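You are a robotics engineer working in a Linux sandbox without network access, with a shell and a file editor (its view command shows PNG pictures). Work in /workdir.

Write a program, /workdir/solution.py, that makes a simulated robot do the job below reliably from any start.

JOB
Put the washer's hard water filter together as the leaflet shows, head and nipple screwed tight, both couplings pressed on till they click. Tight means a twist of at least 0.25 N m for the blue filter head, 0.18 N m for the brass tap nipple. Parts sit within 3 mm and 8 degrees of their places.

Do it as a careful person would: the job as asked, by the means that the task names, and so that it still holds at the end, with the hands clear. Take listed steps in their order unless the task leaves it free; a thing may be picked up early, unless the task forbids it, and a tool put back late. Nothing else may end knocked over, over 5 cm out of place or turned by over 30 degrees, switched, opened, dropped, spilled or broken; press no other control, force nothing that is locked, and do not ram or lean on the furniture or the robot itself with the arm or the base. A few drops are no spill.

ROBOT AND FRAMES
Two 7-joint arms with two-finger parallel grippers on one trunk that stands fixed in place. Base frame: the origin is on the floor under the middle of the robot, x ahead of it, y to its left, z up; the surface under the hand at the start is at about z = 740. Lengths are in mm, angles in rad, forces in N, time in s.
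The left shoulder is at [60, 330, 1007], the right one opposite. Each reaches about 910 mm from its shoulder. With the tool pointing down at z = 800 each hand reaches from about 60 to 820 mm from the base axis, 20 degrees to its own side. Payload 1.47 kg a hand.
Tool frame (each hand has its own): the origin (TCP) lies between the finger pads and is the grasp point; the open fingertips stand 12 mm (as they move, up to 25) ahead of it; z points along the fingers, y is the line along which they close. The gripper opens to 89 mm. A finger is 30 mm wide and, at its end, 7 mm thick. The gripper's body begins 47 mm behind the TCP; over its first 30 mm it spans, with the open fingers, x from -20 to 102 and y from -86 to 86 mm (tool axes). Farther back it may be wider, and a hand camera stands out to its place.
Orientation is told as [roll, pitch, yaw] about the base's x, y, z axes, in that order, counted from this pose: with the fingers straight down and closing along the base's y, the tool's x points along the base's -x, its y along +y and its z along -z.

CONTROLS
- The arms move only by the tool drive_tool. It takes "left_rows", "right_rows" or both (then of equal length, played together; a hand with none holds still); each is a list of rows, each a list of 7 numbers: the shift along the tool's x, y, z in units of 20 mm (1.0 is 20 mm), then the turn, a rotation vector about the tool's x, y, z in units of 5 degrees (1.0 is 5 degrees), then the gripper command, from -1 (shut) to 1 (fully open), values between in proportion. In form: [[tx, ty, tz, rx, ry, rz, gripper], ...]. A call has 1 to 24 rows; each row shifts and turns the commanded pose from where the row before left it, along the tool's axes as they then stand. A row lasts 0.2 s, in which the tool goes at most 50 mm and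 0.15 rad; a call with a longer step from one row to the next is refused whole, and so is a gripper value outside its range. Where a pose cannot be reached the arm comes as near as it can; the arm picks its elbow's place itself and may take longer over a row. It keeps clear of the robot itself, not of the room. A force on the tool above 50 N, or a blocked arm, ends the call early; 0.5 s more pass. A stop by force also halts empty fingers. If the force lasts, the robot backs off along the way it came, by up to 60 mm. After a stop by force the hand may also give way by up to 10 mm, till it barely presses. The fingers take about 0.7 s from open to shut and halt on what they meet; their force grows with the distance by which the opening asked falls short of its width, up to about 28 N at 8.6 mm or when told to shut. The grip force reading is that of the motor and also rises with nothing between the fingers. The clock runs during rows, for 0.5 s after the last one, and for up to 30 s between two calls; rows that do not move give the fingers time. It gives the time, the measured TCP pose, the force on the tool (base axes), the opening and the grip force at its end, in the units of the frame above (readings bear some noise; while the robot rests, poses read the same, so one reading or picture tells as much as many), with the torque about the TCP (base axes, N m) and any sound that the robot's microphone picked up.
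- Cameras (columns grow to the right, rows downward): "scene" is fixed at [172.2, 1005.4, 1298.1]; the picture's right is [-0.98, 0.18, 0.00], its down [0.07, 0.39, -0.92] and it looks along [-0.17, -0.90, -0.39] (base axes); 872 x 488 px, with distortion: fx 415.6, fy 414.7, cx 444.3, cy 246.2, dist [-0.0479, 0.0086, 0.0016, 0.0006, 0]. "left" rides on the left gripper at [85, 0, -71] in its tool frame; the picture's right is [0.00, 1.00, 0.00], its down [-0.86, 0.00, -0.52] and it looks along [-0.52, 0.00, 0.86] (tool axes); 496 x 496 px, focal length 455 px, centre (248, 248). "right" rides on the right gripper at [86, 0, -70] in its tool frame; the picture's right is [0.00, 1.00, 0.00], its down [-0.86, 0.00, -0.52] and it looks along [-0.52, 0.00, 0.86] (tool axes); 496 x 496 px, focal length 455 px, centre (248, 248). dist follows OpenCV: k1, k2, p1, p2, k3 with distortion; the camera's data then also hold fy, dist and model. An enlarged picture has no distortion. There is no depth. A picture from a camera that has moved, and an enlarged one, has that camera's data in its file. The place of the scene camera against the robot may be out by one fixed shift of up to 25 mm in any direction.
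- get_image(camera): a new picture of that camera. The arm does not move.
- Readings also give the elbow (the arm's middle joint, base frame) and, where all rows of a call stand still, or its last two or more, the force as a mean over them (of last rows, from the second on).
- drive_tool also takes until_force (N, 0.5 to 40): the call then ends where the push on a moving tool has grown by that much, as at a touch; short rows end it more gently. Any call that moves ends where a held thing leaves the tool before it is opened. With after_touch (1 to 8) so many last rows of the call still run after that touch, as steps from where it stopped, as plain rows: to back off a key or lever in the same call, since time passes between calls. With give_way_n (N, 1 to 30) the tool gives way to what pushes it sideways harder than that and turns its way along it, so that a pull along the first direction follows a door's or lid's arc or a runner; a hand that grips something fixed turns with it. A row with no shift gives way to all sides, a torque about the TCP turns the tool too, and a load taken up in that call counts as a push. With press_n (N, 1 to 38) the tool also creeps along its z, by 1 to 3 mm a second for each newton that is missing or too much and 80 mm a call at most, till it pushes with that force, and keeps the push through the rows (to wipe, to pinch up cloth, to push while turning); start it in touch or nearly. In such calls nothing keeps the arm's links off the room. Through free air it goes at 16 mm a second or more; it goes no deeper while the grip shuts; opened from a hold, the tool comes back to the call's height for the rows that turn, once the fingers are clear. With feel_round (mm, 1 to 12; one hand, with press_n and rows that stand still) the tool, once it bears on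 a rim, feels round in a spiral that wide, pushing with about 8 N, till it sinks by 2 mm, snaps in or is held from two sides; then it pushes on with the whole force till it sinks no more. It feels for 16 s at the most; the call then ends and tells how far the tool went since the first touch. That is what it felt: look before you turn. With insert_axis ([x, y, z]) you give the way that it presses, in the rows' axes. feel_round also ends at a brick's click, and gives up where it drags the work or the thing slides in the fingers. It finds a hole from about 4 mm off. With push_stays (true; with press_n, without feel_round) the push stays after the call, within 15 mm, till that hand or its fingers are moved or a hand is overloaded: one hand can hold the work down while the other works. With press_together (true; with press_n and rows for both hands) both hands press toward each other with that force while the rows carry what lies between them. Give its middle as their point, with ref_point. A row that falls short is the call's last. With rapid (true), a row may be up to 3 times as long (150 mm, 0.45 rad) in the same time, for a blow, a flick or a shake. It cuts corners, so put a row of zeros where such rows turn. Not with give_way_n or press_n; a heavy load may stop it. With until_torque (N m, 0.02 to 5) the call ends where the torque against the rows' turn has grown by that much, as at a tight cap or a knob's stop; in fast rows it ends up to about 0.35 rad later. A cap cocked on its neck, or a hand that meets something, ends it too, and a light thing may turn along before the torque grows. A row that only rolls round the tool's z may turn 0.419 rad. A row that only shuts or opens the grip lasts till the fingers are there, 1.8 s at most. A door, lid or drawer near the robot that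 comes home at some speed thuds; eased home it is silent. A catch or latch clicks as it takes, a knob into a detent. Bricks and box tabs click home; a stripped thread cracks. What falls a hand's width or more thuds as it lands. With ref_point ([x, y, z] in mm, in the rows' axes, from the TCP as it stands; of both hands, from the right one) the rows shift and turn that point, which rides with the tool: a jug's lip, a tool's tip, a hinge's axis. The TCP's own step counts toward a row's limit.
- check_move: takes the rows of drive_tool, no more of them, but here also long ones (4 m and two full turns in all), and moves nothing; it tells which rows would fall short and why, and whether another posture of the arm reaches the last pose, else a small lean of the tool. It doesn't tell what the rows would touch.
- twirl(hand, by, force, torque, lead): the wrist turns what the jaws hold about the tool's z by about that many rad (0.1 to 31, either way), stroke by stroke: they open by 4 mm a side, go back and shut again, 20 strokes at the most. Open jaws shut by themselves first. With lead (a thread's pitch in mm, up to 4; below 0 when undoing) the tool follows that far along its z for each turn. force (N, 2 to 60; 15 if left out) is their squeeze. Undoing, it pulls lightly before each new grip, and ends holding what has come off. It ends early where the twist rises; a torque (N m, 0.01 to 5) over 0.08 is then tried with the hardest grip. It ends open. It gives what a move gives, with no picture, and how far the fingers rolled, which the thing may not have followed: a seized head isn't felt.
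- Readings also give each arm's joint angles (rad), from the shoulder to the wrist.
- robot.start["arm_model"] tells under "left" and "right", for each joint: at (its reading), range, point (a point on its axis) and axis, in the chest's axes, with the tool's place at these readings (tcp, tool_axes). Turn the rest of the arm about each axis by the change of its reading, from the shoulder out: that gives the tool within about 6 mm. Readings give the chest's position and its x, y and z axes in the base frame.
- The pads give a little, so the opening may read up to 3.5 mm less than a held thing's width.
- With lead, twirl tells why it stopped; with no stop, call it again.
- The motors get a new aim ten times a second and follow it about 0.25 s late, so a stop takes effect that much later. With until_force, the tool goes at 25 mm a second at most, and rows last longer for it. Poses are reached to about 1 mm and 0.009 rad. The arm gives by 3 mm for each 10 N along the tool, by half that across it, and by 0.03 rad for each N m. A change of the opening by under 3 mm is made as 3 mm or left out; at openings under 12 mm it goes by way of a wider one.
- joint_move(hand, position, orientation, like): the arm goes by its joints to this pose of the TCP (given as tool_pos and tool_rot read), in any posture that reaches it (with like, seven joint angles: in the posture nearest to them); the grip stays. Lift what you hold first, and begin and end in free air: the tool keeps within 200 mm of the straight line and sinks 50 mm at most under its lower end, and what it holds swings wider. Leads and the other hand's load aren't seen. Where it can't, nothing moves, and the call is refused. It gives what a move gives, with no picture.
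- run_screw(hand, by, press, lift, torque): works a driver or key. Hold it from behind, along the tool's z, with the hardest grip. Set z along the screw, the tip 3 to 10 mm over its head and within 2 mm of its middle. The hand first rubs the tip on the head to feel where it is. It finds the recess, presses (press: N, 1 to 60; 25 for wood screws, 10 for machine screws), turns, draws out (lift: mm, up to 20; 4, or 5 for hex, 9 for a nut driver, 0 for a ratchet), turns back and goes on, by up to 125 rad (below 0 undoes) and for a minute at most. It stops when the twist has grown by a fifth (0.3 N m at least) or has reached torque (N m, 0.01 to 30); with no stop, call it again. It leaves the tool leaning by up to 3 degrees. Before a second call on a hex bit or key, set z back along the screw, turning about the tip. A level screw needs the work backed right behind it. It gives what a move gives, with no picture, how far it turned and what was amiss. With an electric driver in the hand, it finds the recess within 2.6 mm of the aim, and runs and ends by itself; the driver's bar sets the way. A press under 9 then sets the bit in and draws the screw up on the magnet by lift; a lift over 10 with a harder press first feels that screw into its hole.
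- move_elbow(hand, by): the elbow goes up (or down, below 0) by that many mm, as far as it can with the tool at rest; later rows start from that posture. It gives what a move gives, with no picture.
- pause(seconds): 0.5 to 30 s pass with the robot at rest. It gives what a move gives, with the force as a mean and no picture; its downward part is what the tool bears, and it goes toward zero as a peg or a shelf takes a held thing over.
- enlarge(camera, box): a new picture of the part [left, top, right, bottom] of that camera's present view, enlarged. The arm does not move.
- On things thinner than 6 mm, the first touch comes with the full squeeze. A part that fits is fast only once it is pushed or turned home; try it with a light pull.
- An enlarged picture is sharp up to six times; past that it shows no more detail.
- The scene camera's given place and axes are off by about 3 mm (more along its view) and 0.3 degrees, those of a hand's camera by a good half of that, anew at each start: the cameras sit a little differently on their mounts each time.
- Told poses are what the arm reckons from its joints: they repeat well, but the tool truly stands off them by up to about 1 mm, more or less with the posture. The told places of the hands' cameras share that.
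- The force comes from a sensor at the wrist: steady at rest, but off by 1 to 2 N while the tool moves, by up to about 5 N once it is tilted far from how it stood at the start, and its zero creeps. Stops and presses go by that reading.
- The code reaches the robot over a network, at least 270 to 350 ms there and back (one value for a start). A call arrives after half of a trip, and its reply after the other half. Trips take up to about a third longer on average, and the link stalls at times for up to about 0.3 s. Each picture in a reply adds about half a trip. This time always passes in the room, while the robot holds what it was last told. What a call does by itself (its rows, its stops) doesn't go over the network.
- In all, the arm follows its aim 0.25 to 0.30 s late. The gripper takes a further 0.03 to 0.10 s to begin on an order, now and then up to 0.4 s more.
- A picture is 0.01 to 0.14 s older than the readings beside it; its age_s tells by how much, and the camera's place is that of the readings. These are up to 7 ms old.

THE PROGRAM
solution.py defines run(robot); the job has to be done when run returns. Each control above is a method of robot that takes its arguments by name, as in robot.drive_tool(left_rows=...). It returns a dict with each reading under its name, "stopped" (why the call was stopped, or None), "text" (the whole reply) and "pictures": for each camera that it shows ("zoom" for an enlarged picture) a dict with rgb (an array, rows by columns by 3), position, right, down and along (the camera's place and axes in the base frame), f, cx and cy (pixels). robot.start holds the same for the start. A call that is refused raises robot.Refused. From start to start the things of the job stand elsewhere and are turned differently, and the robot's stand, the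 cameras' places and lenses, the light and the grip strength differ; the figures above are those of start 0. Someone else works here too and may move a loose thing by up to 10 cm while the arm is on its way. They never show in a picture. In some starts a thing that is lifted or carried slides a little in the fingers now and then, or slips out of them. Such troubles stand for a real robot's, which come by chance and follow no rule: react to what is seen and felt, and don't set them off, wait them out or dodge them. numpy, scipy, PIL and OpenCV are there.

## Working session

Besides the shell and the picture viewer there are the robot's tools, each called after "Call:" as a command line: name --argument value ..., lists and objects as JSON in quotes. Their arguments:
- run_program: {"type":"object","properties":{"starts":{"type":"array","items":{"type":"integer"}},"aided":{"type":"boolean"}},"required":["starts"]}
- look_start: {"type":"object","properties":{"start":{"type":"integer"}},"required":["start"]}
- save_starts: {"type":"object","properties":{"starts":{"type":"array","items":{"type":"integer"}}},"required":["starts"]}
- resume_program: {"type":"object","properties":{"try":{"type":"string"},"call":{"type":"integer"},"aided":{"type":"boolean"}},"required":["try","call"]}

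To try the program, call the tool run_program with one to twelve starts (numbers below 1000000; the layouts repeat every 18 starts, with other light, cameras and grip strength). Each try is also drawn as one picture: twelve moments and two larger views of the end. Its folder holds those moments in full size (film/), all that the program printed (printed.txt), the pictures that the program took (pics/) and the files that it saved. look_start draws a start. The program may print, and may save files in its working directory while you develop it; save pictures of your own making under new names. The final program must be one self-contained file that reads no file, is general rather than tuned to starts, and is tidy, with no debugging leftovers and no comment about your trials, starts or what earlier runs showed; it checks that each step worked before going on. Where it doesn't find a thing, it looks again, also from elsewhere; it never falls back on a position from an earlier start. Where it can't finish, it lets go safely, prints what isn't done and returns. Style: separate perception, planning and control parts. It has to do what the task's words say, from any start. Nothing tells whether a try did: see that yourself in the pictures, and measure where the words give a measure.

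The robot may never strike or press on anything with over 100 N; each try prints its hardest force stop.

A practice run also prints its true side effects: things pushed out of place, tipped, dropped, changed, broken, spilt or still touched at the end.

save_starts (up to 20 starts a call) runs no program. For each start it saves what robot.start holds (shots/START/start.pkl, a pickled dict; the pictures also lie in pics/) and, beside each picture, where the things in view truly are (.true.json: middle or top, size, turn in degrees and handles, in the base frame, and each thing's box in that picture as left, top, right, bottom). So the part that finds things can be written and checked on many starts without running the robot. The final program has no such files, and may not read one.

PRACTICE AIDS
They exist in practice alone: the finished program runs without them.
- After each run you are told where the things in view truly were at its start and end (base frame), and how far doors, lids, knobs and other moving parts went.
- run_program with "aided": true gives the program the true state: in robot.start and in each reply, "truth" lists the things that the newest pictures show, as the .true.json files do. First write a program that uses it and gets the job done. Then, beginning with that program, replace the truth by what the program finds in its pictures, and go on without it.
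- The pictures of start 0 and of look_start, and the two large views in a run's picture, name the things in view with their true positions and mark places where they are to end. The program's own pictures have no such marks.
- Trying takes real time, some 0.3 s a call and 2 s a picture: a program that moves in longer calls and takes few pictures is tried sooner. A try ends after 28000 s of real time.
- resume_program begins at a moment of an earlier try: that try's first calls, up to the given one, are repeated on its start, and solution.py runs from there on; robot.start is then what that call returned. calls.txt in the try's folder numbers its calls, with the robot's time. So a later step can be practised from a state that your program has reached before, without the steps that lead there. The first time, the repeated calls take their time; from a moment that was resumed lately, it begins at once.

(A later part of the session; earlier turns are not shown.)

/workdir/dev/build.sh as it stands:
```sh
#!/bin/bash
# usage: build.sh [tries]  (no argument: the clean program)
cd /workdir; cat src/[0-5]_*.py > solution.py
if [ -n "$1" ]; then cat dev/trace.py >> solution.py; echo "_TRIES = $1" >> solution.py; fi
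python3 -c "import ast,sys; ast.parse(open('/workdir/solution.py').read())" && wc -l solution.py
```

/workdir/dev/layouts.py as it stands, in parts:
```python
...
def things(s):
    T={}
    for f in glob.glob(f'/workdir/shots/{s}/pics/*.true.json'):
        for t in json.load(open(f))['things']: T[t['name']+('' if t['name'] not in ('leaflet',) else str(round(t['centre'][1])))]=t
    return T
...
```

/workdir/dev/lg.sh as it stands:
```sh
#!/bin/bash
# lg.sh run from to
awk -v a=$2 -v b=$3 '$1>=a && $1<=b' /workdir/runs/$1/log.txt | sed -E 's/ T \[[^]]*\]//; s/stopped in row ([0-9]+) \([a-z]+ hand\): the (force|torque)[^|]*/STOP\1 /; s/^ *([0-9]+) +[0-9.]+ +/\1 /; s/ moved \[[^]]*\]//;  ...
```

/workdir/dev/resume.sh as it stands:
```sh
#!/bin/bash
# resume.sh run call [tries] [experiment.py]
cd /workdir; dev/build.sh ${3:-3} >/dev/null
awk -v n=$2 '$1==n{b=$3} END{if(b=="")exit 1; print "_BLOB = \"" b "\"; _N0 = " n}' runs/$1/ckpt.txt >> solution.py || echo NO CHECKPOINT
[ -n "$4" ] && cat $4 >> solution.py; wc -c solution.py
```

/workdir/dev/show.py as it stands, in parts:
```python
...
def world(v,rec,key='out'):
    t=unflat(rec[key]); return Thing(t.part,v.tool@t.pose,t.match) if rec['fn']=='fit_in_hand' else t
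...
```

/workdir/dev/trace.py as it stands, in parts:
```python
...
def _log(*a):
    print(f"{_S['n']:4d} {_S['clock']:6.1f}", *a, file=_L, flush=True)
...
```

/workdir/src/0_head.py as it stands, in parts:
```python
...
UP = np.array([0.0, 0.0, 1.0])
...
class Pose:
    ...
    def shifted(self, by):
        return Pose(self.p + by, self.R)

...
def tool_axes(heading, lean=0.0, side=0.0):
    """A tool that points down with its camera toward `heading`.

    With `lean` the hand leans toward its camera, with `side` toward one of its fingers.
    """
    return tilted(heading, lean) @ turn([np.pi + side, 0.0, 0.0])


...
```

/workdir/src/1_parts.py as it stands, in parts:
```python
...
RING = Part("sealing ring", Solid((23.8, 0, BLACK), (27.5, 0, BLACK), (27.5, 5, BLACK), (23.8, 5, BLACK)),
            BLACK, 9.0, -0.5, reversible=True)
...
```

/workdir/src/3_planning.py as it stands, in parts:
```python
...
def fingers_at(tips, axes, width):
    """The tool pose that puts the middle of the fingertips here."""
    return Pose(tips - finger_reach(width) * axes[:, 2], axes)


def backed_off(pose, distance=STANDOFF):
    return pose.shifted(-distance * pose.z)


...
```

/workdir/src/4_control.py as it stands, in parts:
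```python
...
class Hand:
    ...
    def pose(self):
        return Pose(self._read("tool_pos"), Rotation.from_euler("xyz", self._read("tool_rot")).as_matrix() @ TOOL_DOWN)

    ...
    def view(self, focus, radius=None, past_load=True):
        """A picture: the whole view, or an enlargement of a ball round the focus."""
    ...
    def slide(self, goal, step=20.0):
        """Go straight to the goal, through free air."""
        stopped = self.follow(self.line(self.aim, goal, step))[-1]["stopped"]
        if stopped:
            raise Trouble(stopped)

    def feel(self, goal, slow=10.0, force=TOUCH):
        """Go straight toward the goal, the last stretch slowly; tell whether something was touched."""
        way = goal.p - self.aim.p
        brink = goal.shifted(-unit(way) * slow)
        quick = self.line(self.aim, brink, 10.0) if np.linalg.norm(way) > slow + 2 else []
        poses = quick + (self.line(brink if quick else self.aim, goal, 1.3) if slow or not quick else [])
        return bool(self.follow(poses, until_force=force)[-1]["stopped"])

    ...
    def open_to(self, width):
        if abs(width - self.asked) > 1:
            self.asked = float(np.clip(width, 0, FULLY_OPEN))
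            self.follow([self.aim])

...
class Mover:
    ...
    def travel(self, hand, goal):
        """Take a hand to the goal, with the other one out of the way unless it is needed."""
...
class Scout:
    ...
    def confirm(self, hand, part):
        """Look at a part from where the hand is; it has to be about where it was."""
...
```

```bash
cd /workdir && for s in 31 32 33 34 35 36 37 38; do echo "== $s"; grep -E "TROUBLE|REFUSED|COAX|TAMP|PRESS_AG|CRASH|END" runs/024_start$s/log.txt | cut -c1-200 | awk '!seen[$3 $4 $5 $6 $7 $8 $9]++ || $3!="REFUSED"' | head -14; done; grep -n "FIT seal" runs/024_start32/log.txt; grep -n "FIT filter head" runs/024_start32/log.txt
```

```text
== 31
 185  374.7 TROUBLE NoWay no clear way for the right hand
 189  381.8 COAX sealing ring@[404.4 122.4 835.8] t19 h90
 340  837.8 TROUBLE Replan 
 347  849.3 REFUSED joint_move joint_move was refused: it found no way there; nothing moved
 450 1048.1 PRESS_AGAIN grey coupling
 455 1059.2 TROUBLE Trouble the fingers missed the grey coupling
 461 1071.3 END 10 cpu 71
== 32
 162  310.0 COAX sealing ring@[442.   80.7 837.8] t22 h120
 331  814.8 REFUSED joint_move joint_move was refused: it found no way there; nothing moved
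 361  877.6 TROUBLE NoWay no clear way for the left hand
 361  877.6 TROUBLE NoWay no clear way for the left hand
 361  877.6 TROUBLE NoWay no clear way for the left hand
 361  877.6 TROUBLE NoWay no clear way for the left hand
 361  877.6 END 9 cpu 68
== 33
 119  224.1 TAMP green divider
 335  801.6 TROUBLE Trouble the yellow coupling is not where it was
 415  953.5 REFUSED joint_move joint_move was refused: it found no way there; nothing moved
 446 1019.3 END 10 cpu 71
== 34
  46   97.9 TROUBLE Trouble the filter bowl is not where it was
 188  363.1 COAX sealing ring@[340.8 177.9 840.5] t10 h-90
 189  365.6 REFUSED joint_move joint_move was refused: it found no way there; nothing moved
 395  943.7 TROUBLE Trouble the grey coupling has slipped
 427 1009.9 END 10 cpu 68
== 35
 197  390.4 COAX sealing ring@[446.4 -40.8 836.2] t19 h30
 342  833.1 REFUSED joint_move joint_move was refused: it found no way there; nothing moved
 419  982.7 PRESS_AGAIN grey coupling
 433 1011.0 END 10 cpu 69
== 36
 162  311.4 COAX sealing ring@[502.   40.6 836.9] t21 h0
 239  542.5 REFUSED joint_move joint_move was refused: it found no way there; nothing moved
 240  544.4 TROUBLE NoWay no clear way for the left hand
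 246  560.5 TROUBLE NoWay no clear way for the left hand
 253  579.4 TROUBLE NoWay no clear way for the left hand
 256  588.1 TROUBLE NoWay no clear way for the left hand
 259  596.3 END 7 cpu 54
== 37
 142  281.9 TROUBLE Replan 
 164  318.6 COAX sealing ring@[440.  -36.3 837.6] t18 h90
 174  336.5 COAX sealing ring@[435.4 -35.8 840.3] t10 h60
 184  357.4 COAX sealing ring@[437.5 -35.8 838.9] t12 h90
 263  591.2 REFUSED joint_move joint_move was refused: it found no way there; nothing moved
 267  598.3 TROUBLE NoWay no clear way for the left hand
 312  688.1 TROUBLE Hidden the tap nipple does not show clearly
 364  877.3 TROUBLE Replan 
 436 1027.3 PRESS_AGAIN grey coupling
 450 1058.0 END 10 cpu 68
== 38
 157  277.9 COAX sealing ring@[445.  118.5 837.3] t19 h90
 167  296.7 COAX sealing ring@[447.  115.3 836.5] t21 h-30
 177  312.5 COAX sealing ring@[443.8 120.7 841. ] t10 h-30
 204  364.9 REFUSED joint_move joint_move was refused: it found no way there; nothing moved
 208  372.6 TROUBLE NoWay no clear way for the right hand
 463  970.1 TROUBLE Trouble the grey coupling has slipped
 519 1080.0 TROUBLE Trouble the grey coupling is not on its seat
 542 1130.8 TROUBLE Replan 
 567 1176.4 TROUBLE NoWay no way to fit the grey coupling
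 598 1227.2 TROUBLE NoWay no way to fit the grey coupling
 605 1247.3 END 9 cpu 84
163: 141  273.6 FIT sealing ring
203: 172  335.1 FIT filter head
```

```bash
cd /workdir && dev/lg.sh 024_start32 141 172; echo; dev/lg.sh 024_start37 144 192
```

```text
141 paint p51 orange 0.74
141 PEER orange cartridge (True, False) ([443.0, 80.0, 825.0], 0)
141 FIT sealing ring
141 STATION_BOWL
141 TAKE left sealing ring cost 0.2
142 L rows1 g19 [444.4, 75.2, 935.2] h-75 l3 F [0.2, 0.0, 0.1] o 18.9 
143 L joint [629.0, 66.1, 852.5] h-0 l0 dq0.01 F [-0.1, 0.1, -0.1] o 18.9 
144 recheck p52 sealing ring m0.78 at [628.8 87.3 755.5] tilt 0.0 h-0 err [-1.2 1.3 0.5] true tilt 0
145 L rows1 g19 [629.1, 64.2, 837.3] h0 l0 F [-0.2, -0.2, 0.0] o 18.9 
146 L rows10 g19 f5 [628.6, 64.3, 778.5] h0 l0 F [-0.6, 0.3, 2.4] o 18.9 
147 L rows1 g5 [628.7, 63.9, 778.3] h0 l0 F [-0.2, -0.2, 3.0] o 8.3 
148 L rows3 g5 [628.9, 64.3, 805.3] h0 l0 F [0.4, 0.0, 0.0] o 8.3 
148 SEAT left sealing ring
149 L joint [441.7, 58.4, 929.7] h-0 l0 dq0.07 F [0.1, -0.2, 0.3] o 8.0 
150 fit_landmark p53 rod m0.88 at [441.6 81.7 840.3] tilt 0.0 h75 err [-1.2 1. 0. ] true tilt 0 yaw 75.0
151 fit_in_hand p54 sealing ring m0.52 at [439.2 84. 907. ] tilt 0.9 h-0 err [-1.8 2. -0. ] true tilt 1
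152 L rows5 g5 f6 [441.8, 69.4, 882.6] h-0 l12 F [0.3, -0.2, 0.5] o 8.0 
153 L rows7 g5 f3.5 [441.7, 69.4, 873.3] h-0 l12 F [0.2, -0.1, 0.2] o 8.0 
154 L rows4 g5 [441.9, 65.3, 873.1] h-0 l12 F [0.2, 0.0, 0.2] o 8.0 
155 L rows10 g5 f3.5 [441.8, 60.7, 867.5] h0 l4 F [0.0, 0.1, 0.8] o 8.0 stopped in row 9 (
156 L rows1 g5 [442.2, 61.2, 867.6] h-0 l4 F [0.2, 0.3, 0.4] o 8.0 
157 L rows1 g16 [442.0, 61.0, 867.5] h0 l4 F [0.0, 0.1, 0.1] o 16.0 
158 L rows7 g16 [440.6, 67.1, 942.0] h-0 l4 F [0.2, 0.0, 0.0] o 16.3 
158 INSPECT sealing ring
159 L rows1 g89 [440.5, 66.8, 942.2] h0 l4 F [0.3, -0.2, 0.1] o 88.8 
160 L joint [395.4, 177.3, 933.6] h115 l24 dq0.02 F [0.5, -0.4, 0.5] o 88.8 
161 recheck p55 filter bowl m0.66 at [442.5 80.8 791. ] tilt 0.0 h76 err [-0.4 0.1 0. ] true tilt 0 yaw 75.0
162 fit_height p56 sealing ring m0.41 at [442.3 80.7 828.9] tilt 0.6 h76 err [ 0.3 -0.3 -9.1] true tilt 21
162 fit_caught p56 sealing ring m0.79 at [442. 80.7 837.8] tilt 22.1 h120 err [ 0. -0.3 -0.2] true tilt 21
162 COAX sealing ring@[442. 80.7 837.8] t22 h120
163 L rows1 g70 [395.6, 177.0, 933.8] h115 l24 F [0.1, -0.3, 0.5] o 70.1 
164 L joint [428.7, 96.4, 946.4] h-139 l0 dq0.05 F [0.1, -0.1, 0.2] o 70.1 
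165 L rows4 g70 [428.9, 96.6, 871.0] h-139 l0 F [0.0, 0.0, 0.5] o 70.1 
166 L rows11 g70 f8 [435.7, 88.7, 864.2] h-139 l0 F [-0.1, 0.6, 3.2] o 70.4 
167 L rows9 g70 f8 [439.0, 84.6, 859.4] h-139 l2 F [0.1, 0.2, 0.0] o 70.1 stopped in row 9 (
168 L rows7 g70 [437.0, 86.4, 934.8] h-139 l2 F [0.4, -0.1, 0.0] o 70.1 
168 INSPECT sealing ring
169 L rows1 g89 [437.0, 86.4, 934.8] h-139 l1 F [0.4, -0.1, 0.1] o 88.8 
170 L joint [395.3, 175.6, 933.3] h116 l24 dq0.03 F [-0.1, -0.4, 0.5] o 88.8 
171 recheck p57 filter bowl m0.69 at [434.8 89.7 791. ] tilt 0.0 h76 err [-0.7 0.9 0. ] true tilt 0 yaw 74.0
172 fit_height p58 sealing ring m0.28 at [434.7 89.6 830.7] tilt 0.1 h76 err [-53.3 39.6 88.7] true tilt 180
172 fit_caught p58 sealing ring m0.25 at [433.8 93. 836.2] tilt 22.6 h30 err [-54.2 43. 94.2] true tilt 180
172 FIT filter head
172 STATION_BOWL
172 TAKE right filter head cost 0.3

144 recheck p50 sealing ring m0.79 at [553.2 55. 755.5] tilt 0.0 h0 err [-0.8 1. 0.5] true tilt 0
145 L rows1 g19 [559.2, 32.6, 838.1] h15 l0 F [-0.4, 0.0, 0.1] o 18.4 
146 L rows10 g19 f5 [559.0, 32.7, 777.9] h15 l0 F [0.4, 0.3, 0.5] o 18.4 
147 L rows1 g5 [559.0, 32.6, 777.9] h15 l0 F [0.2, 0.1, 2.2] o 7.6 
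148 L rows3 g5 [558.8, 33.5, 805.3] h15 l0 F [0.1, 0.0, -0.1] o 7.6 
148 SEAT left sealing ring
149 L joint [558.2, 33.5, 834.6] h15 l0 dq0.00 F [0.2, 0.5, -0.3] o 7.6 
150 L joint [442.0, -60.6, 929.4] h14 l0 dq0.02 F [-0.2, 0.0, 0.4] o 7.6 
151 fit_landmark p51 rod m0.86 at [437.8 -37.7 840.3] tilt 0.0 h74 err [0.3 0.5 0. ] true tilt 0 yaw 74.0
152 fit_in_hand p52 sealing ring m0.47 at [437.6 -36.5 906.9] tilt 0.2 h-1 err [ 0.6 1.5 -0.1] true tilt 0
153 L rows5 g5 f6 [441.7, -49.3, 882.0] h14 l12 F [-0.2, 0.1, 0.0] o 7.6 
154 L rows1 g5 [441.5, -49.3, 881.8] h14 l12 F [0.0, 0.1, 0.0] o 7.6 
155 L rows7 g5 f3.5 [441.4, -49.5, 873.3] h14 l12 F [-0.1, 0.1, -0.2] o 7.6 
156 L rows4 g5 [442.5, -54.0, 874.2] h14 l12 F [-0.3, 0.1, -0.1] o 7.6 
157 L rows10 g5 f3.5 [444.0, -57.1, 868.1] h14 l4 F [0.0, 0.3, 0.1] o 7.6 stopped in row 9 (
158 L rows1 g5 [443.7, -56.8, 868.5] h14 l4 F [0.0, 0.1, -0.1] o 7.6 
159 L rows1 g16 [443.4, -57.0, 868.8] h14 l4 F [0.0, 0.1, 0.2] o 14.8 
160 L rows7 g16 [442.2, -51.4, 943.8] h14 l4 F [-0.2, 0.3, -0.2] o 14.8 
160 INSPECT sealing ring
161 L rows1 g89 [442.2, -51.5, 943.6] h14 l4 F [0.1, 0.2, 0.0] o 88.3 
162 L joint [331.4, -26.9, 933.4] h174 l24 dq0.01 F [-0.4, 0.0, -0.4] o 88.8 
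163 recheck p53 filter bowl m0.67 at [437.4 -37.3 791. ] tilt 0.0 h74 err [-0.4 1. 0. ] true tilt 0 yaw 75.0
164 fit_height p54 sealing ring m0.40 at [437.4 -37.2 841.8] tilt 0.1 h74 err [-0.6 -0.2 3.8] true tilt 19
164 fit_caught p54 sealing ring m0.70 at [440. -36.3 837.6] tilt 17.9 h90 err [ 2. 0.7 -0.4] true tilt 19
164 COAX sealing ring@[440. -36.3 837.6] t18 h90
165 L rows1 g70 [331.4, -27.0, 933.4] h174 l24 F [-0.1, -0.1, -0.2] o 69.6 
166 L joint [438.8, -16.9, 947.0] h177 l0 dq0.04 F [-0.2, 0.0, 0.0] o 69.6 
167 L rows4 g70 [438.1, -16.8, 871.3] h177 l0 F [-0.1, 0.1, -0.4] o 69.6 
168 L rows11 g70 f8 [437.6, -26.4, 864.1] h177 l0 F [0.0, 0.9, 2.7] o 70.0 
169 L rows9 g70 f8 [437.8, -30.9, 861.1] h177 l2 F [0.2, 0.9, 2.4] o 70.3 stopped in row 9 (
170 L rows7 g70 [436.8, -28.8, 934.7] h177 l1 F [0.0, 0.2, -0.1] o 69.6 
170 INSPECT sealing ring
171 L rows1 g89 [436.9, -29.0, 934.7] h177 l1 F [0.0, 0.2, 0.1] o 88.3 
172 L joint [330.1, -26.6, 932.8] h174 l24 dq0.01 F [-0.3, 0.2, 0.1] o 88.3 
173 recheck p55 filter bowl m0.67 at [437. -37.6 791. ] tilt 0.0 h74 err [-0.8 0.8 0. ] true tilt 0 yaw 75.0
174 fit_height p56 sealing ring m0.42 at [437.1 -37.5 841.8] tilt 0.2 h74 err [-0.9 0.5 4.8] true tilt 16
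174 fit_caught p56 sealing ring m0.54 at [435.4 -35.8 840.3] tilt 10.4 h60 err [-2.6 2.2 3.3] true tilt 16
174 COAX sealing ring@[435.4 -35.8 840.3] t10 h60
175 L rows1 g70 [330.6, -26.8, 932.8] h174 l24 F [-0.2, 0.2, -0.1] o 69.6 
176 L joint [446.2, -19.1, 946.8] h-26 l0 dq0.01 F [-0.2, 0.3, 0.0] o 69.6 
177 L rows4 g70 [446.7, -19.1, 871.5] h-26 l0 F [-0.2, 0.2, 0.2] o 69.6 
178 L rows11 g70 f8 [442.3, -27.4, 864.3] h-26 l0 F [0.9, 0.6, 2.7] o 70.0 
179 L rows9 g70 f8 [441.2, -31.4, 861.7] h-26 l1 F [0.4, 1.0, 1.3] o 70.0 stopped in row 9 (
180 L rows7 g70 [440.8, -30.4, 935.7] h-26 l1 F [-0.1, 0.2, 0.1] o 69.6 
180 INSPECT sealing ring
181 L rows1 g89 [440.9, -30.4, 935.5] h-26 l1 F [-0.1, 0.0, -0.1] o 88.3 
182 L joint [330.0, -27.5, 933.0] h174 l24 dq0.01 F [-0.6, 0.0, 0.3] o 88.3 
183 recheck p57 filter bowl m0.68 at [438.6 -37. 791. ] tilt 0.0 h74 err [-0.9 1.2 0. ] true tilt 0 yaw 74.0
184 fit_height p58 sealing ring m0.45 at [438.5 -37.2 841.6] tilt 0.1 h74 err [-0.5 -0.2 3.6] true tilt 15
184 fit_caught p58 sealing ring m0.65 at [437.5 -35.8 838.9] tilt 12.4 h90 err [-1.5 1.2 0.9] true tilt 15
184 COAX sealing ring@[437.5 -35.8 838.9] t12 h90
185 L rows1 g70 [330.1, -27.5, 932.9] h174 l24 F [-0.6, 0.3, 0.2] o 69.6 
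186 L joint [441.0, -16.5, 946.2] h176 l0 dq0.01 F [-0.2, 0.1, 0.0] o 69.6 
187 L rows4 g70 [440.5, -16.1, 871.4] h176 l0 F [-0.1, 0.2, 0.1] o 69.6 
188 L rows11 g70 f8 [439.6, -25.9, 863.9] h176 l0 F [0.0, 0.8, 2.3] o 70.0 
189 L rows9 g70 f8 [439.3, -29.1, 857.6] h176 l1 F [-0.4, 0.8, 2.5] o 70.0 stopped in row 9 (
190 L rows7 g70 [438.7, -28.1, 931.6] h176 l1 F [-0.1, 0.3, 0.1] o 69.6 
190 INSPECT sealing ring
191 L rows1 g89 [438.9, -28.1, 931.6] h176 l1 F [-0.1, 0.3, -0.1] o 88.3 
192 L joint [331.2, -26.2, 933.3] h174 l24 dq0.01 F [-0.8, 0.1, -0.1] o 88.3 
```

```bash
cd /workdir && mkdir -p bak && cp -r src bak/src_wall && cat > /tmp/x1.py <<'E'
def _EXP(job):
    hand=job.worker.left; t=job.world.things[RING]
    hand.open_to(73)
    axes=tool_axes(0.0); pose=fingers_at(t.pose.p+0.5*UP,axes,55)
    job.mover.travel(hand,backed_off(pose))
    t=job.scout.confirm(hand,RING); pose=fingers_at(t.pose.p+0.7*UP,axes,55)
    hand.feel(pose,5.0,5.0)
    for w in (60,56,53,50,47,44):
        hand.open_to(w); _log("grip",hand.link.reading["left_gripper_force"]); hand.view(t.middle,45)
    hand.slide(hand.aim.shifted(UP*30),10.); hand.view(t.middle+30*UP,45)
E
dev/resume.sh 024_start32 141 3 /tmp/x1.py
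```

```text
113602 solution.py
```

Call:
resume_program --try "024_start32" --call 141 --aided true

```text
start 32: the program ran to its end; ended at 299 s after 18 calls; force stops 0; side effects: none; picture: runs/025_start32/film.png
truly, at the start (base frame, mm): clear filter bowl middle [363.0, -96.0, 791.0], turned -15.0 degrees; steel strainer middle [439.0, -242.0, 746.0], turned -74.0 degrees; white pleated cartridge middle [355.0, -5.0, 758.0], turned 7.0 degrees; green divider middle [508.0, -163.0, 746.0], turned -20.0 degrees; orange descaler cartridge middle [482.0, -54.0, 753.0], turned -169.0 degrees; black sealing ring middle [630.0, 86.0, 755.0], turned -117.0 degrees; red screen washer middle [582.0, -204.0, 747.0], turned -148.0 degrees; blue filter head middle [627.0, -280.0, 755.0], turned -86.0 degrees; brass tap nipple middle [608.0, -106.0, 754.0], turned -15.0 degrees; yellow hose coupling middle [335.0, -396.0, 752.0], turned -118.0 degrees; grey hose coupling middle [370.0, -199.0, 752.0], turned 150.0 degrees; wooden ring rest middle [630.0, 86.0, 746.0], turned -117.0 degrees
truly, at the end (base frame, mm): clear filter bowl middle [448.0, 100.0, 791.0], turned 75.0 degrees; white pleated cartridge middle [443.0, 80.0, 782.0], turned 3.0 degrees; green divider middle [443.0, 80.0, 806.0], turned -12.0 degrees; orange descaler cartridge middle [443.0, 80.0, 825.0], turned -170.0 degrees; black sealing ring middle [631.0, 88.0, 755.0], turned -117.0 degrees; red screen washer middle [582.0, -204.0, 747.0], turned -148.0 degrees; blue filter head middle [627.0, -280.0, 755.0], turned -86.0 degrees; brass tap nipple middle [608.0, -106.0, 754.0], turned -15.0 degrees; yellow hose coupling middle [335.0, -396.0, 752.0], turned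 -118.0 degrees; grey hose coupling middle [370.0, -199.0, 752.0], turned 150.0 degrees; wooden ring rest middle [630.0, 87.0, 746.0], turned -117.0 degrees; leaflet middle [811.0, -72.0, 873.0], turned -94.0 degrees; white guide roller middle [590.0, 420.0, 748.0], turned -90.0 degrees; wing nut middle [702.0, 435.0, 750.0], turned -75.0 degrees; black spacer middle [645.0, 465.0, 749.0], turned -90.0 degrees; white guide roller middle [590.0, 470.0, 748.0], turned -90.0 degrees
```

```bash
cd /workdir && dev/lg.sh 025_start32 141 172; ls runs/025_start32/pics | grep png | tr '\n' ' '; python3 dev/show.py 025_start32 2 4 5 6 7 8 -c 3 -s 330
```

```text
142 L rows1 g73 [444.6, 75.4, 935.1] h-75 l3 F [0.2, -0.1, 0.2] o 72.8 
143 L joint [628.6, 89.4, 850.1] h-0 l0 dq0.00 F [0.2, -0.1, -0.1] o 72.8 
144 recheck p1 sealing ring m0.77 at [628.9 87.2 755.5] tilt 0.0 h0 err [-1.1 1.2 0.5] true tilt 0
145 L rows11 g73 f5 [628.6, 87.2, 775.8] h-0 l0 F [0.1, -0.1, 0.4] o 72.8 
146 L rows1 g60 [628.6, 87.2, 775.7] h-0 l0 F [0.1, 0.0, 0.4] o 60.0 
146 grip 0.1
148 L rows1 g56 [628.6, 87.2, 775.8] h-0 l0 F [0.0, 0.1, 0.4] o 56.0 
148 grip 0.1
150 L rows1 g53 [628.6, 87.2, 775.9] h-0 l0 F [0.1, -0.1, 0.5] o 53.1 
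150 grip 0.6
152 L rows1 g50 [628.8, 87.0, 775.8] h-0 l0 F [-0.2, 0.3, 1.5] o 50.9 
152 grip 1.1
154 L rows1 g47 [628.7, 86.8, 776.2] h-0 l0 F [0.1, -0.2, 1.1] o 47.2 
154 grip 0.6
156 L rows1 g44 [629.0, 86.7, 776.9] h-0 l0 F [0.1, 0.1, 2.9] o 43.2 
156 grip 2.0
158 L rows4 g44 [628.8, 86.9, 805.4] h-0 l0 F [0.1, 0.1, 0.1] o 42.4 
159 END 4 cpu 2
173_zoom.png 176_zoom.png 179_zoom.png 182_zoom.png 184_zoom.png 186_zoom.png 188_zoom.png 190_zoom.png 192_zoom.png 
```

View /tmp/a.png

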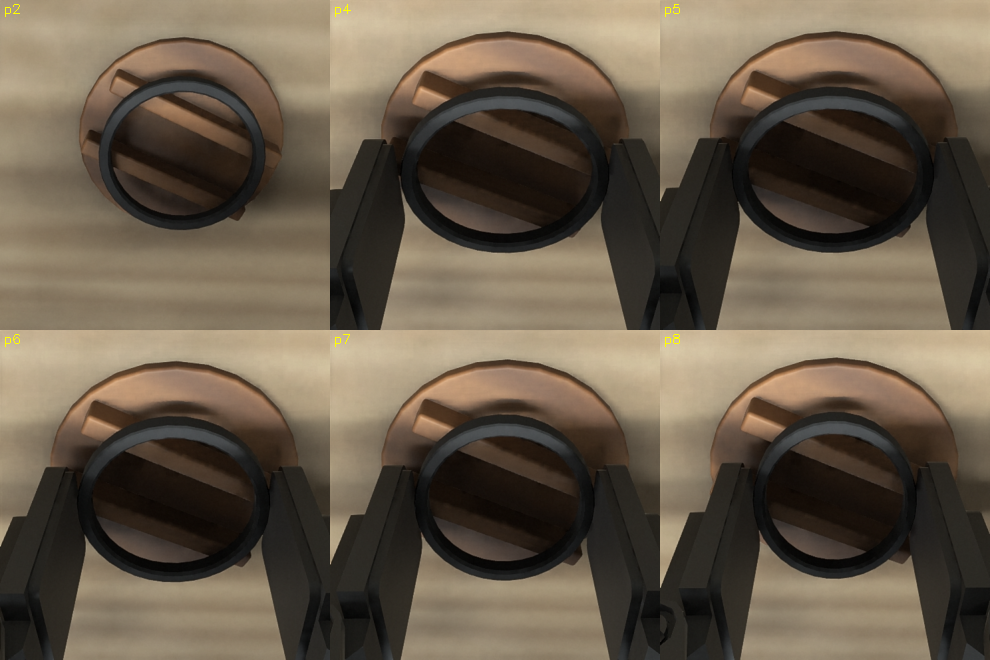

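```bash
cd /workdir && W=130 dev/lg.sh 024_start32 354 361 | uniq | head -24; echo; W=150 dev/lg.sh 024_start36 236 247; echo;  W=130 dev/lg.sh 024_start31 185 186;  echo; W=150 dev/lg.sh 024_start38 202 210; grep -h REFUSED runs/024_*/log.txt | cut -c14-200 | sort | uniq -c
```

```text
354 R rows1 g34 [434.8, 89.8, 919.3] h151 l0 F [0.1, 0.1, 0.3] o 34.4 
355 R rows7 g34 [435.1, 88.9, 994.3] h151 l0 F [-0.2, 0.0, 0.4] o 34.4 
355 INSPECT yellow coupling
356 R rows1 g89 [435.2, 88.9, 994.0] h151 l0 F [-0.1, -0.1, 0.4] o 88.3 
357 R joint [345.9, 147.1, 967.9] h146 l24 dq0.04 F [-0.2, -0.2, 0.2] o 88.3 
358 recheck p93 filter bowl m0.72 at [435.1 88.3 791. ] tilt 0.0 h76 err [-0.1 -0.3 0. ] true tilt 0 yaw 76.0
359 fit_height p94 yellow coupling m0.60 at [435. 88.5 897.8] tilt 0.2 h76 err [ 0. -0.5 -0.2] true tilt 0
359 FIT grey coupling
359 STATION_BOWL
359 TAKE left grey coupling cost 2.0
360 L rows1 g44 [280.2, 365.1, 1080.4] h-80 l0 F [0.0, 0.1, 0.2] o 44.0 
361 R joint [279.5, -364.8, 1079.8] h80 l0 dq0.03 F [0.1, -0.2, 0.0] o 88.3 
361 TROUBLE NoWay no clear way for the left hand
361 MAKE_SAFE
361 FIT grey coupling
361 STATION_BOWL
361 TAKE left grey coupling cost 3.0
361 TROUBLE NoWay no clear way for the left hand
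361 MAKE_SAFE
361 FIT grey coupling
361 STATION_BOWL
361 TAKE left grey coupling cost 17.0
361 TROUBLE NoWay no clear way for the left hand
361 MAKE_SAFE

236 fit_landmark p69 filter head m0.83 at [499. 41.8 846.5] tilt 0.0 h75 err [-0. -0.2 0.5] true tilt 0
237 paint p70 red 0.00
237 paint p70 red 0.42
237 PEER screen washer (True, False) ([498.0, 42.0, 857.0], 0)
237 FIT tap nipple
237 STATION_BOWL
237 TAKE left tap nipple cost 16.4
238 L rows1 g46 [279.9, 365.1, 1080.0] h-80 l0 F [0.0, 0.0, -0.1] o 46.3 
239 R joint [279.8, -365.1, 1079.6] h80 l0 dq0.04 F [-0.1, 0.1, -0.2] o 88.8 
239 REFUSED joint_move joint_move was refused: it found no way there; nothing moved
240 L joint [299.8, 365.1, 1059.6] h-80 l0 dq0.03 F [-0.1, -0.1, -0.1] o 46.3 
240 REFUSED joint_move joint_move was refused: it found no way there; nothing moved
240 TROUBLE NoWay no clear way for the left hand
240 MAKE_SAFE
240 FIT tap nipple
240 STATION_BOWL
240 TAKE left tap nipple cost 20.3
241 L joint [430.2, 199.8, 1060.4] h-34 l0 dq0.02 F [-0.1, 0.1, 0.2] o 46.3 
241 REFUSED joint_move joint_move was refused: it found no way there; nothing moved
242 L joint [430.2, 200.1, 1060.4] h-80 l0 dq0.02 F [0.0, -0.1, 0.0] o 46.3 
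242 REFUSED joint_move joint_move was refused: it found no way there; nothing moved
243 L joint [430.2, 200.1, 1060.4] h-17 l0 dq0.05 F [-0.1, -0.2, -0.1] o 46.3 
243 REFUSED joint_move joint_move was refused: it found no way there; nothing moved
244 L joint [449.2, -0.9, 1059.5] h-34 l0 dq0.12 F [0.0, 0.2, -0.2] o 46.3 
244 REFUSED joint_move joint_move was refused: it found no way there; nothing moved
245 L joint [450.3, -0.6, 1059.7] h-17 l0 dq0.10 F [0.0, 0.1, 0.0] o 46.3 
245 REFUSED joint_move joint_move was refused: it found no way there; nothing moved
246 L joint [450.2, -0.6, 1059.8] h-80 l0 dq0.16 F [0.1, 0.1, 0.0] o 46.3 
246 REFUSED joint_move joint_move was refused: it found no way there; nothing moved
246 TROUBLE NoWay no clear way for the left hand
246 MAKE_SAFE
246 FIT tap nipple
246 STATION_BOWL
246 TAKE left tap nipple cost 28.5
247 L joint [430.1, 200.2, 1060.4] h-17 l0 dq0.01 F [0.1, -0.3, 0.1] o 46.3 
247 REFUSED joint_move joint_move was refused: it found no way there; nothing moved

185 R rows1 g89 [404.7, 104.8, 942.4] h-0 l3 F [0.1, 0.0, 0.3] o 88.8 
185 TROUBLE NoWay no clear way for the right hand
185 MAKE_SAFE
186 R rows6 g89 f15 [405.1, 107.0, 997.6] h-0 l3 F [0.2, 0.1, 0.4] o 88.8 
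186 FIT sealing ring
186 INSPECT sealing ring

202 R rows1 g67 [443.2, 120.8, 865.7] h1 l0 F [-0.3, 0.6, 0.4] o 67.2 
203 R rows7 g67 [442.7, 120.9, 941.3] h1 l0 F [-0.3, 0.5, 0.3] o 67.2 
203 INSPECT filter head
204 R rows1 g89 [442.8, 120.9, 941.0] h1 l0 F [-0.2, 0.5, 0.4] o 88.9 
204 REFUSED joint_move joint_move was refused: it found no way there; nothing moved
205 R joint [429.8, 105.9, 985.2] h1 l0 dq0.03 F [-0.2, -0.6, 0.5] o 88.9 
205 REFUSED joint_move joint_move was refused: it found no way there; nothing moved
206 R joint [442.8, 120.9, 985.8] h1 l0 dq0.03 F [0.0, 0.4, 0.1] o 88.9 
206 REFUSED joint_move joint_move was refused: it found no way there; nothing moved
206 REFUSED joint_move joint_move was refused: it found no way there; nothing moved
207 R joint [450.2, 1.0, 1059.1] h17 l0 dq0.01 F [0.1, 0.1, 0.3] o 88.9 
207 REFUSED joint_move joint_move was refused: it found no way there; nothing moved
208 R joint [410.7, 83.8, 1049.2] h0 l0 dq0.07 F [-0.3, 0.2, -0.2] o 88.9 
208 REFUSED joint_move joint_move was refused: it found no way there; nothing moved
208 TROUBLE NoWay no clear way for the right hand
208 MAKE_SAFE
208 FIT filter head
208 INSPECT filter head
209 R joint [336.7, 128.4, 941.0] h176 l24 dq0.12 F [0.0, -0.3, 0.2] o 88.9 
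210 recheck p62 filter bowl m0.67 at [444.7 121.2 791. ] tilt 0.0 h76 err [1.6 0.6 0. ] true tilt 0 yaw 76.0
     82 EFUSED joint_move joint_move was refused: it found no way there; nothing moved
```

```bash
cd /workdir && ls runs/024_start38; grep -n -i -m3 "refus" runs/024_start38/calls.txt | cut -c1-400; sed -n 205,209p runs/024_start38/calls.txt | cut -c1-300; python3 - <<'E'
from PIL import Image
import glob
ims=[Image.open(glob.glob(f'/workdir/shots/{l}/pics/*scene.png')[0]).convert('RGB').resize((654,366)) for l in (0,5,11,16)]
S=Image.new('RGB',(1308,732))
for i,im in enumerate(ims): S.paste(im,(i%2*654,i//2*366))
S.save('/tmp/a.png')
E
```

```text
calls.txt
ckpt.txt
film
film.png
fits.pkl
log.txt
pics
printed.txt
solution.py
205 366.4 s joint_move
206 367.8 s joint_move
207 370.8 s joint_move
208 372.6 s joint_move
209 377.6 s joint_move
```

View /tmp/a.png

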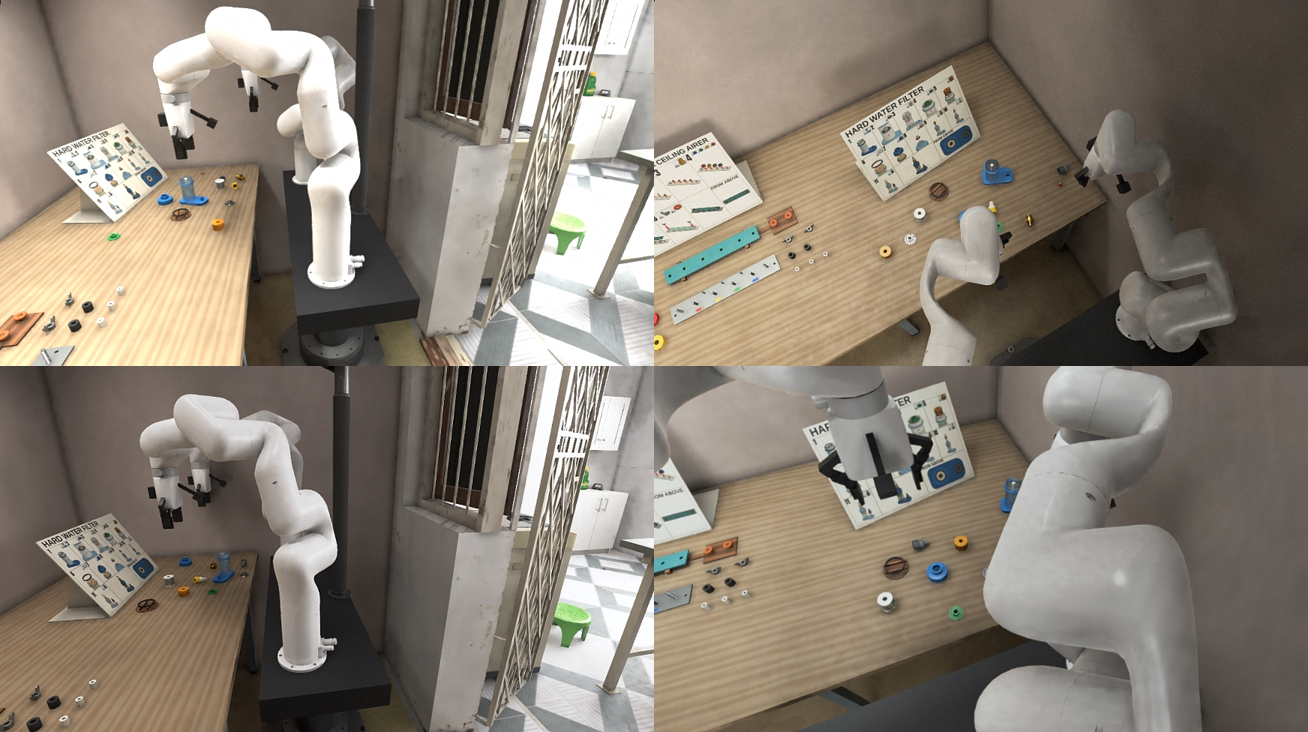

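```bash
cd /workdir && W=150 dev/lg.sh 024_start31 436 461; echo;  W=150 dev/lg.sh 024_start34 385 397; echo; W=150 dev/lg.sh 024_start38 448 466
```

```text
436 L rows10 g11 f12 [423.3, 183.9, 809.5] h60 l14 F [-1.0, -0.1, 0.1] o 22.4 stopped in row 10 
437 L rows4 g11 [423.4, 184.3, 873.6] h60 l14 F [-0.2, 0.0, -0.5] o 22.4 
438 recheck p117 filter bowl m0.54 at [405. 124.1 791. ] tilt 0.0 h75 err [0.2 0.5 0. ] true tilt 0 yaw 75.0
439 fit_landmark p118 spigot m0.65 at [419.5 178.4 760. ] tilt 0.0 h75 err [0.1 0.6 0. ] true tilt 0 yaw 75.0
440 fit_in_hand p119 grey coupling m0.49 at [420.3 180. 852.6] tilt 0.1 h45 err [0.3 1. 0.6] true tilt 2
441 L rows6 g11 f6 [421.5, 185.1, 816.6] h60 l14 F [-0.4, -0.3, -0.5] o 22.4 
442 L rows10 g11 f12 [422.6, 184.6, 806.9] h60 l14 F [-0.5, -1.9, 4.7] o 22.4 
443 L rows22 g11 f34 [423.0, 185.3, 794.0] h60 l14 F [-0.7, 1.6, 0.7] o 22.4 heard: snap | stopped in row 22 
444 L rows1 g11 [422.5, 184.9, 793.8] h60 l14 F [0.6, -0.2, -0.4] o 22.4 
445 L rows1 g34 [421.8, 185.0, 793.0] h60 l14 F [-0.7, -0.1, -0.3] o 34.4 
446 L rows7 g34 [430.8, 200.6, 866.1] h60 l14 F [-0.8, 0.0, -0.5] o 34.4 
446 INSPECT grey coupling
447 L rows1 g89 [430.9, 200.5, 866.3] h60 l14 F [-0.5, -0.2, -0.5] o 88.8 
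448 L joint [392.4, 256.5, 906.6] h100 l24 dq0.01 F [-0.2, -0.4, -0.3] o 88.8 
449 recheck p120 filter bowl m0.49 at [405.3 124.7 791. ] tilt 0.0 h81 err [0.4 0. 0. ] true tilt 0 yaw 75.0
450 fit_height p121 grey coupling m0.23 at [413.6 180. 792.7] tilt 0.1 h81 err [-5.4 1. 17.7] true tilt 0
450 PRESS_AGAIN grey coupling
451 L rows1 g40 [392.4, 256.3, 905.7] h100 l24 F [-0.2, -0.4, -0.4] o 40.3 
452 L joint [421.7, 198.5, 887.4] h66 l12 dq0.03 F [-0.5, -0.4, 0.0] o 40.3 
453 L rows1 g40 [421.0, 196.3, 873.3] h66 l12 F [-0.3, 0.1, -0.6] o 40.3 
454 L rows10 g40 f5 [416.0, 185.2, 814.4] h66 l12 F [-0.4, -0.1, -0.5] o 40.3 
455 L rows1 g11 [416.0, 185.0, 814.6] h66 l12 F [0.2, -0.6, 0.2] o 11.5 
455 TROUBLE Trouble the fingers missed the grey coupling
455 MAKE_SAFE
456 L rows6 g11 f15 [420.4, 195.5, 868.9] h66 l12 F [-0.5, -0.1, -0.5] o 11.5 
456 FIT grey coupling
456 INSPECT grey coupling
457 L rows1 g89 [420.3, 195.3, 868.7] h66 l12 F [-0.5, 0.0, -0.5] o 88.5 
458 L joint [378.2, 254.7, 905.6] h106 l24 dq0.01 F [-0.8, -0.1, -0.3] o 88.5 
459 recheck p122 filter bowl m0.53 at [403. 126.8 791. ] tilt 0.0 h81 err [-0.2 0.5 0. ] true tilt 0 yaw 79.0
460 fit_height p123 grey coupling m0.42 at [412.1 182.3 776.2] tilt 0.2 h81 err [-1.9 1.3 1.2] true tilt 0
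461 L joint [279.8, 364.7, 1080.0] h-80 l0 dq0.03 F [-0.7, -0.2, -0.5] o 88.5 
461 END 10 cpu 71

385 R rows13 g15 f3.5 [529.4, -115.9, 774.3] h120 l52 F [-3.1, 0.1, 0.6] o 26.0 stopped in row 9 (
386 R rows1 g44 [529.4, -115.9, 774.3] h120 l52 F [-3.1, 0.1, 0.1] o 44.0 
387 R rows7 g44 [558.9, -167.5, 820.9] h120 l52 F [-3.0, 0.2, -0.1] o 44.0 
387 TAKE left grey coupling cost 14.4
388 L rows1 g40 [279.7, 364.8, 1079.8] h-80 l0 F [-0.1, -0.1, 0.6] o 40.3 
389 R joint [279.8, -365.0, 1080.3] h80 l0 dq0.03 F [-0.1, 0.3, 0.3] o 44.0 
390 L joint [544.8, -82.9, 855.9] h45 l18 dq0.01 F [1.0, -0.3, 0.1] o 40.3 
391 recheck p100 grey coupling m0.68 at [ 523.3 -107.4 763. ] tilt 0.0 h-0 err [-1.7 0.6 0. ] true tilt 0
392 L rows1 g40 [541.8, -89.1, 842.3] h45 l18 F [0.8, -0.3, 0.3] o 40.3 
393 L rows10 g40 f5 [528.4, -101.9, 785.1] h45 l18 F [0.8, -0.9, 0.4] o 40.3 
394 L rows1 g11 [528.6, -101.7, 785.2] h45 l18 F [1.0, -0.8, 0.4] o 22.3 
395 L rows3 g11 [529.1, -101.0, 813.4] h45 l18 F [0.8, -0.4, 0.3] o 11.5 stopped in row 3 (left hand): the held thing left the tool; the commanded pos
395 TROUBLE Trouble the grey coupling has slipped
395 MAKE_SAFE
396 L rows1 g0 [529.0, -101.1, 813.4] h45 l18 F [0.8, -0.4, 0.3] o 0.0 
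397 L rows6 g0 f15 [540.8, -89.1, 866.5] h45 l18 F [0.8, -0.3, -0.3] o 0.0 
397 FIT grey coupling

448 L rows10 g11 f12 [468.2, 184.0, 818.6] h75 l28 F [-0.2, 1.6, 1.5] o 21.7 stopped in row 8 (
449 L rows3 g11 [467.4, 184.1, 877.2] h75 l28 F [0.0, 0.2, -1.1] o 21.7 
450 recheck p125 filter bowl m0.56 at [446.4 117.6 791. ] tilt 0.0 h74 err [ 0.5 -1. 0. ] true tilt 0 yaw 75.0
451 fit_landmark p126 spigot m0.69 at [461.6 172.2 760. ] tilt 0.0 h74 err [ 1.3 -0.6 0. ] true tilt 0 yaw 75.0
452 fit_in_hand p127 grey coupling m0.37 at [464.7 171.9 851.3] tilt 0.3 h75 err [ 0.7 0.9 -0.7] true tilt 16
453 L rows6 g11 f6 [463.3, 184.5, 820.9] h75 l28 F [0.3, 0.6, -0.6] o 21.7 
454 L rows1 g11 [465.3, 184.4, 821.8] h75 l28 F [0.2, 0.3, -1.3] o 21.7 
455 L rows10 g11 f12 [465.7, 184.5, 818.5] h75 l28 F [0.2, 0.2, -0.6] o 21.7 stopped in row 8 (
456 L rows3 g11 [464.7, 184.7, 877.3] h75 l28 F [0.3, 0.1, -0.8] o 21.7 
457 recheck p128 filter bowl m0.57 at [446.4 117.6 791. ] tilt 0.0 h74 err [ 0.6 -1. 0. ] true tilt 0 yaw 75.0
458 fit_landmark p129 spigot m0.70 at [461.7 172.2 760. ] tilt 0.0 h74 err [ 1.4 -0.6 0. ] true tilt 0 yaw 75.0
459 fit_in_hand p130 grey coupling m0.39 at [462.4 172.4 851.8] tilt 0.3 h75 err [ 1.4 1.4 -0.2] true tilt 15
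460 L rows6 g11 f6 [465.6, 186.9, 819.7] h75 l28 F [0.4, 0.5, -1.3] o 21.7 
461 L rows1 g11 [466.8, 186.6, 819.9] h75 l28 F [0.4, 0.4, -1.2] o 21.7 
462 L rows10 g11 f12 [467.2, 187.1, 818.0] h75 l28 F [0.0, 1.1, -0.2] o 21.7 stopped in row 7 (
463 L rows3 g11 [466.7, 187.5, 878.0] h75 l28 F [0.3, 0.2, -0.9] o 11.2 stopped in row 3 (left hand): the held thing left the tool; the commanded pose
463 TROUBLE Trouble the grey coupling has slipped
463 MAKE_SAFE
464 L rows1 g0 [466.9, 187.4, 878.0] h75 l28 F [0.3, 0.3, -0.9] o 0.0 
465 L rows6 g0 f15 [473.6, 212.1, 927.2] h75 l28 F [0.3, 0.6, -0.7] o 0.0 
465 FIT grey coupling
466 L rows1 g89 [473.7, 212.2, 927.2] h75 l28 F [0.3, 0.5, -0.6] o 88.9 
```

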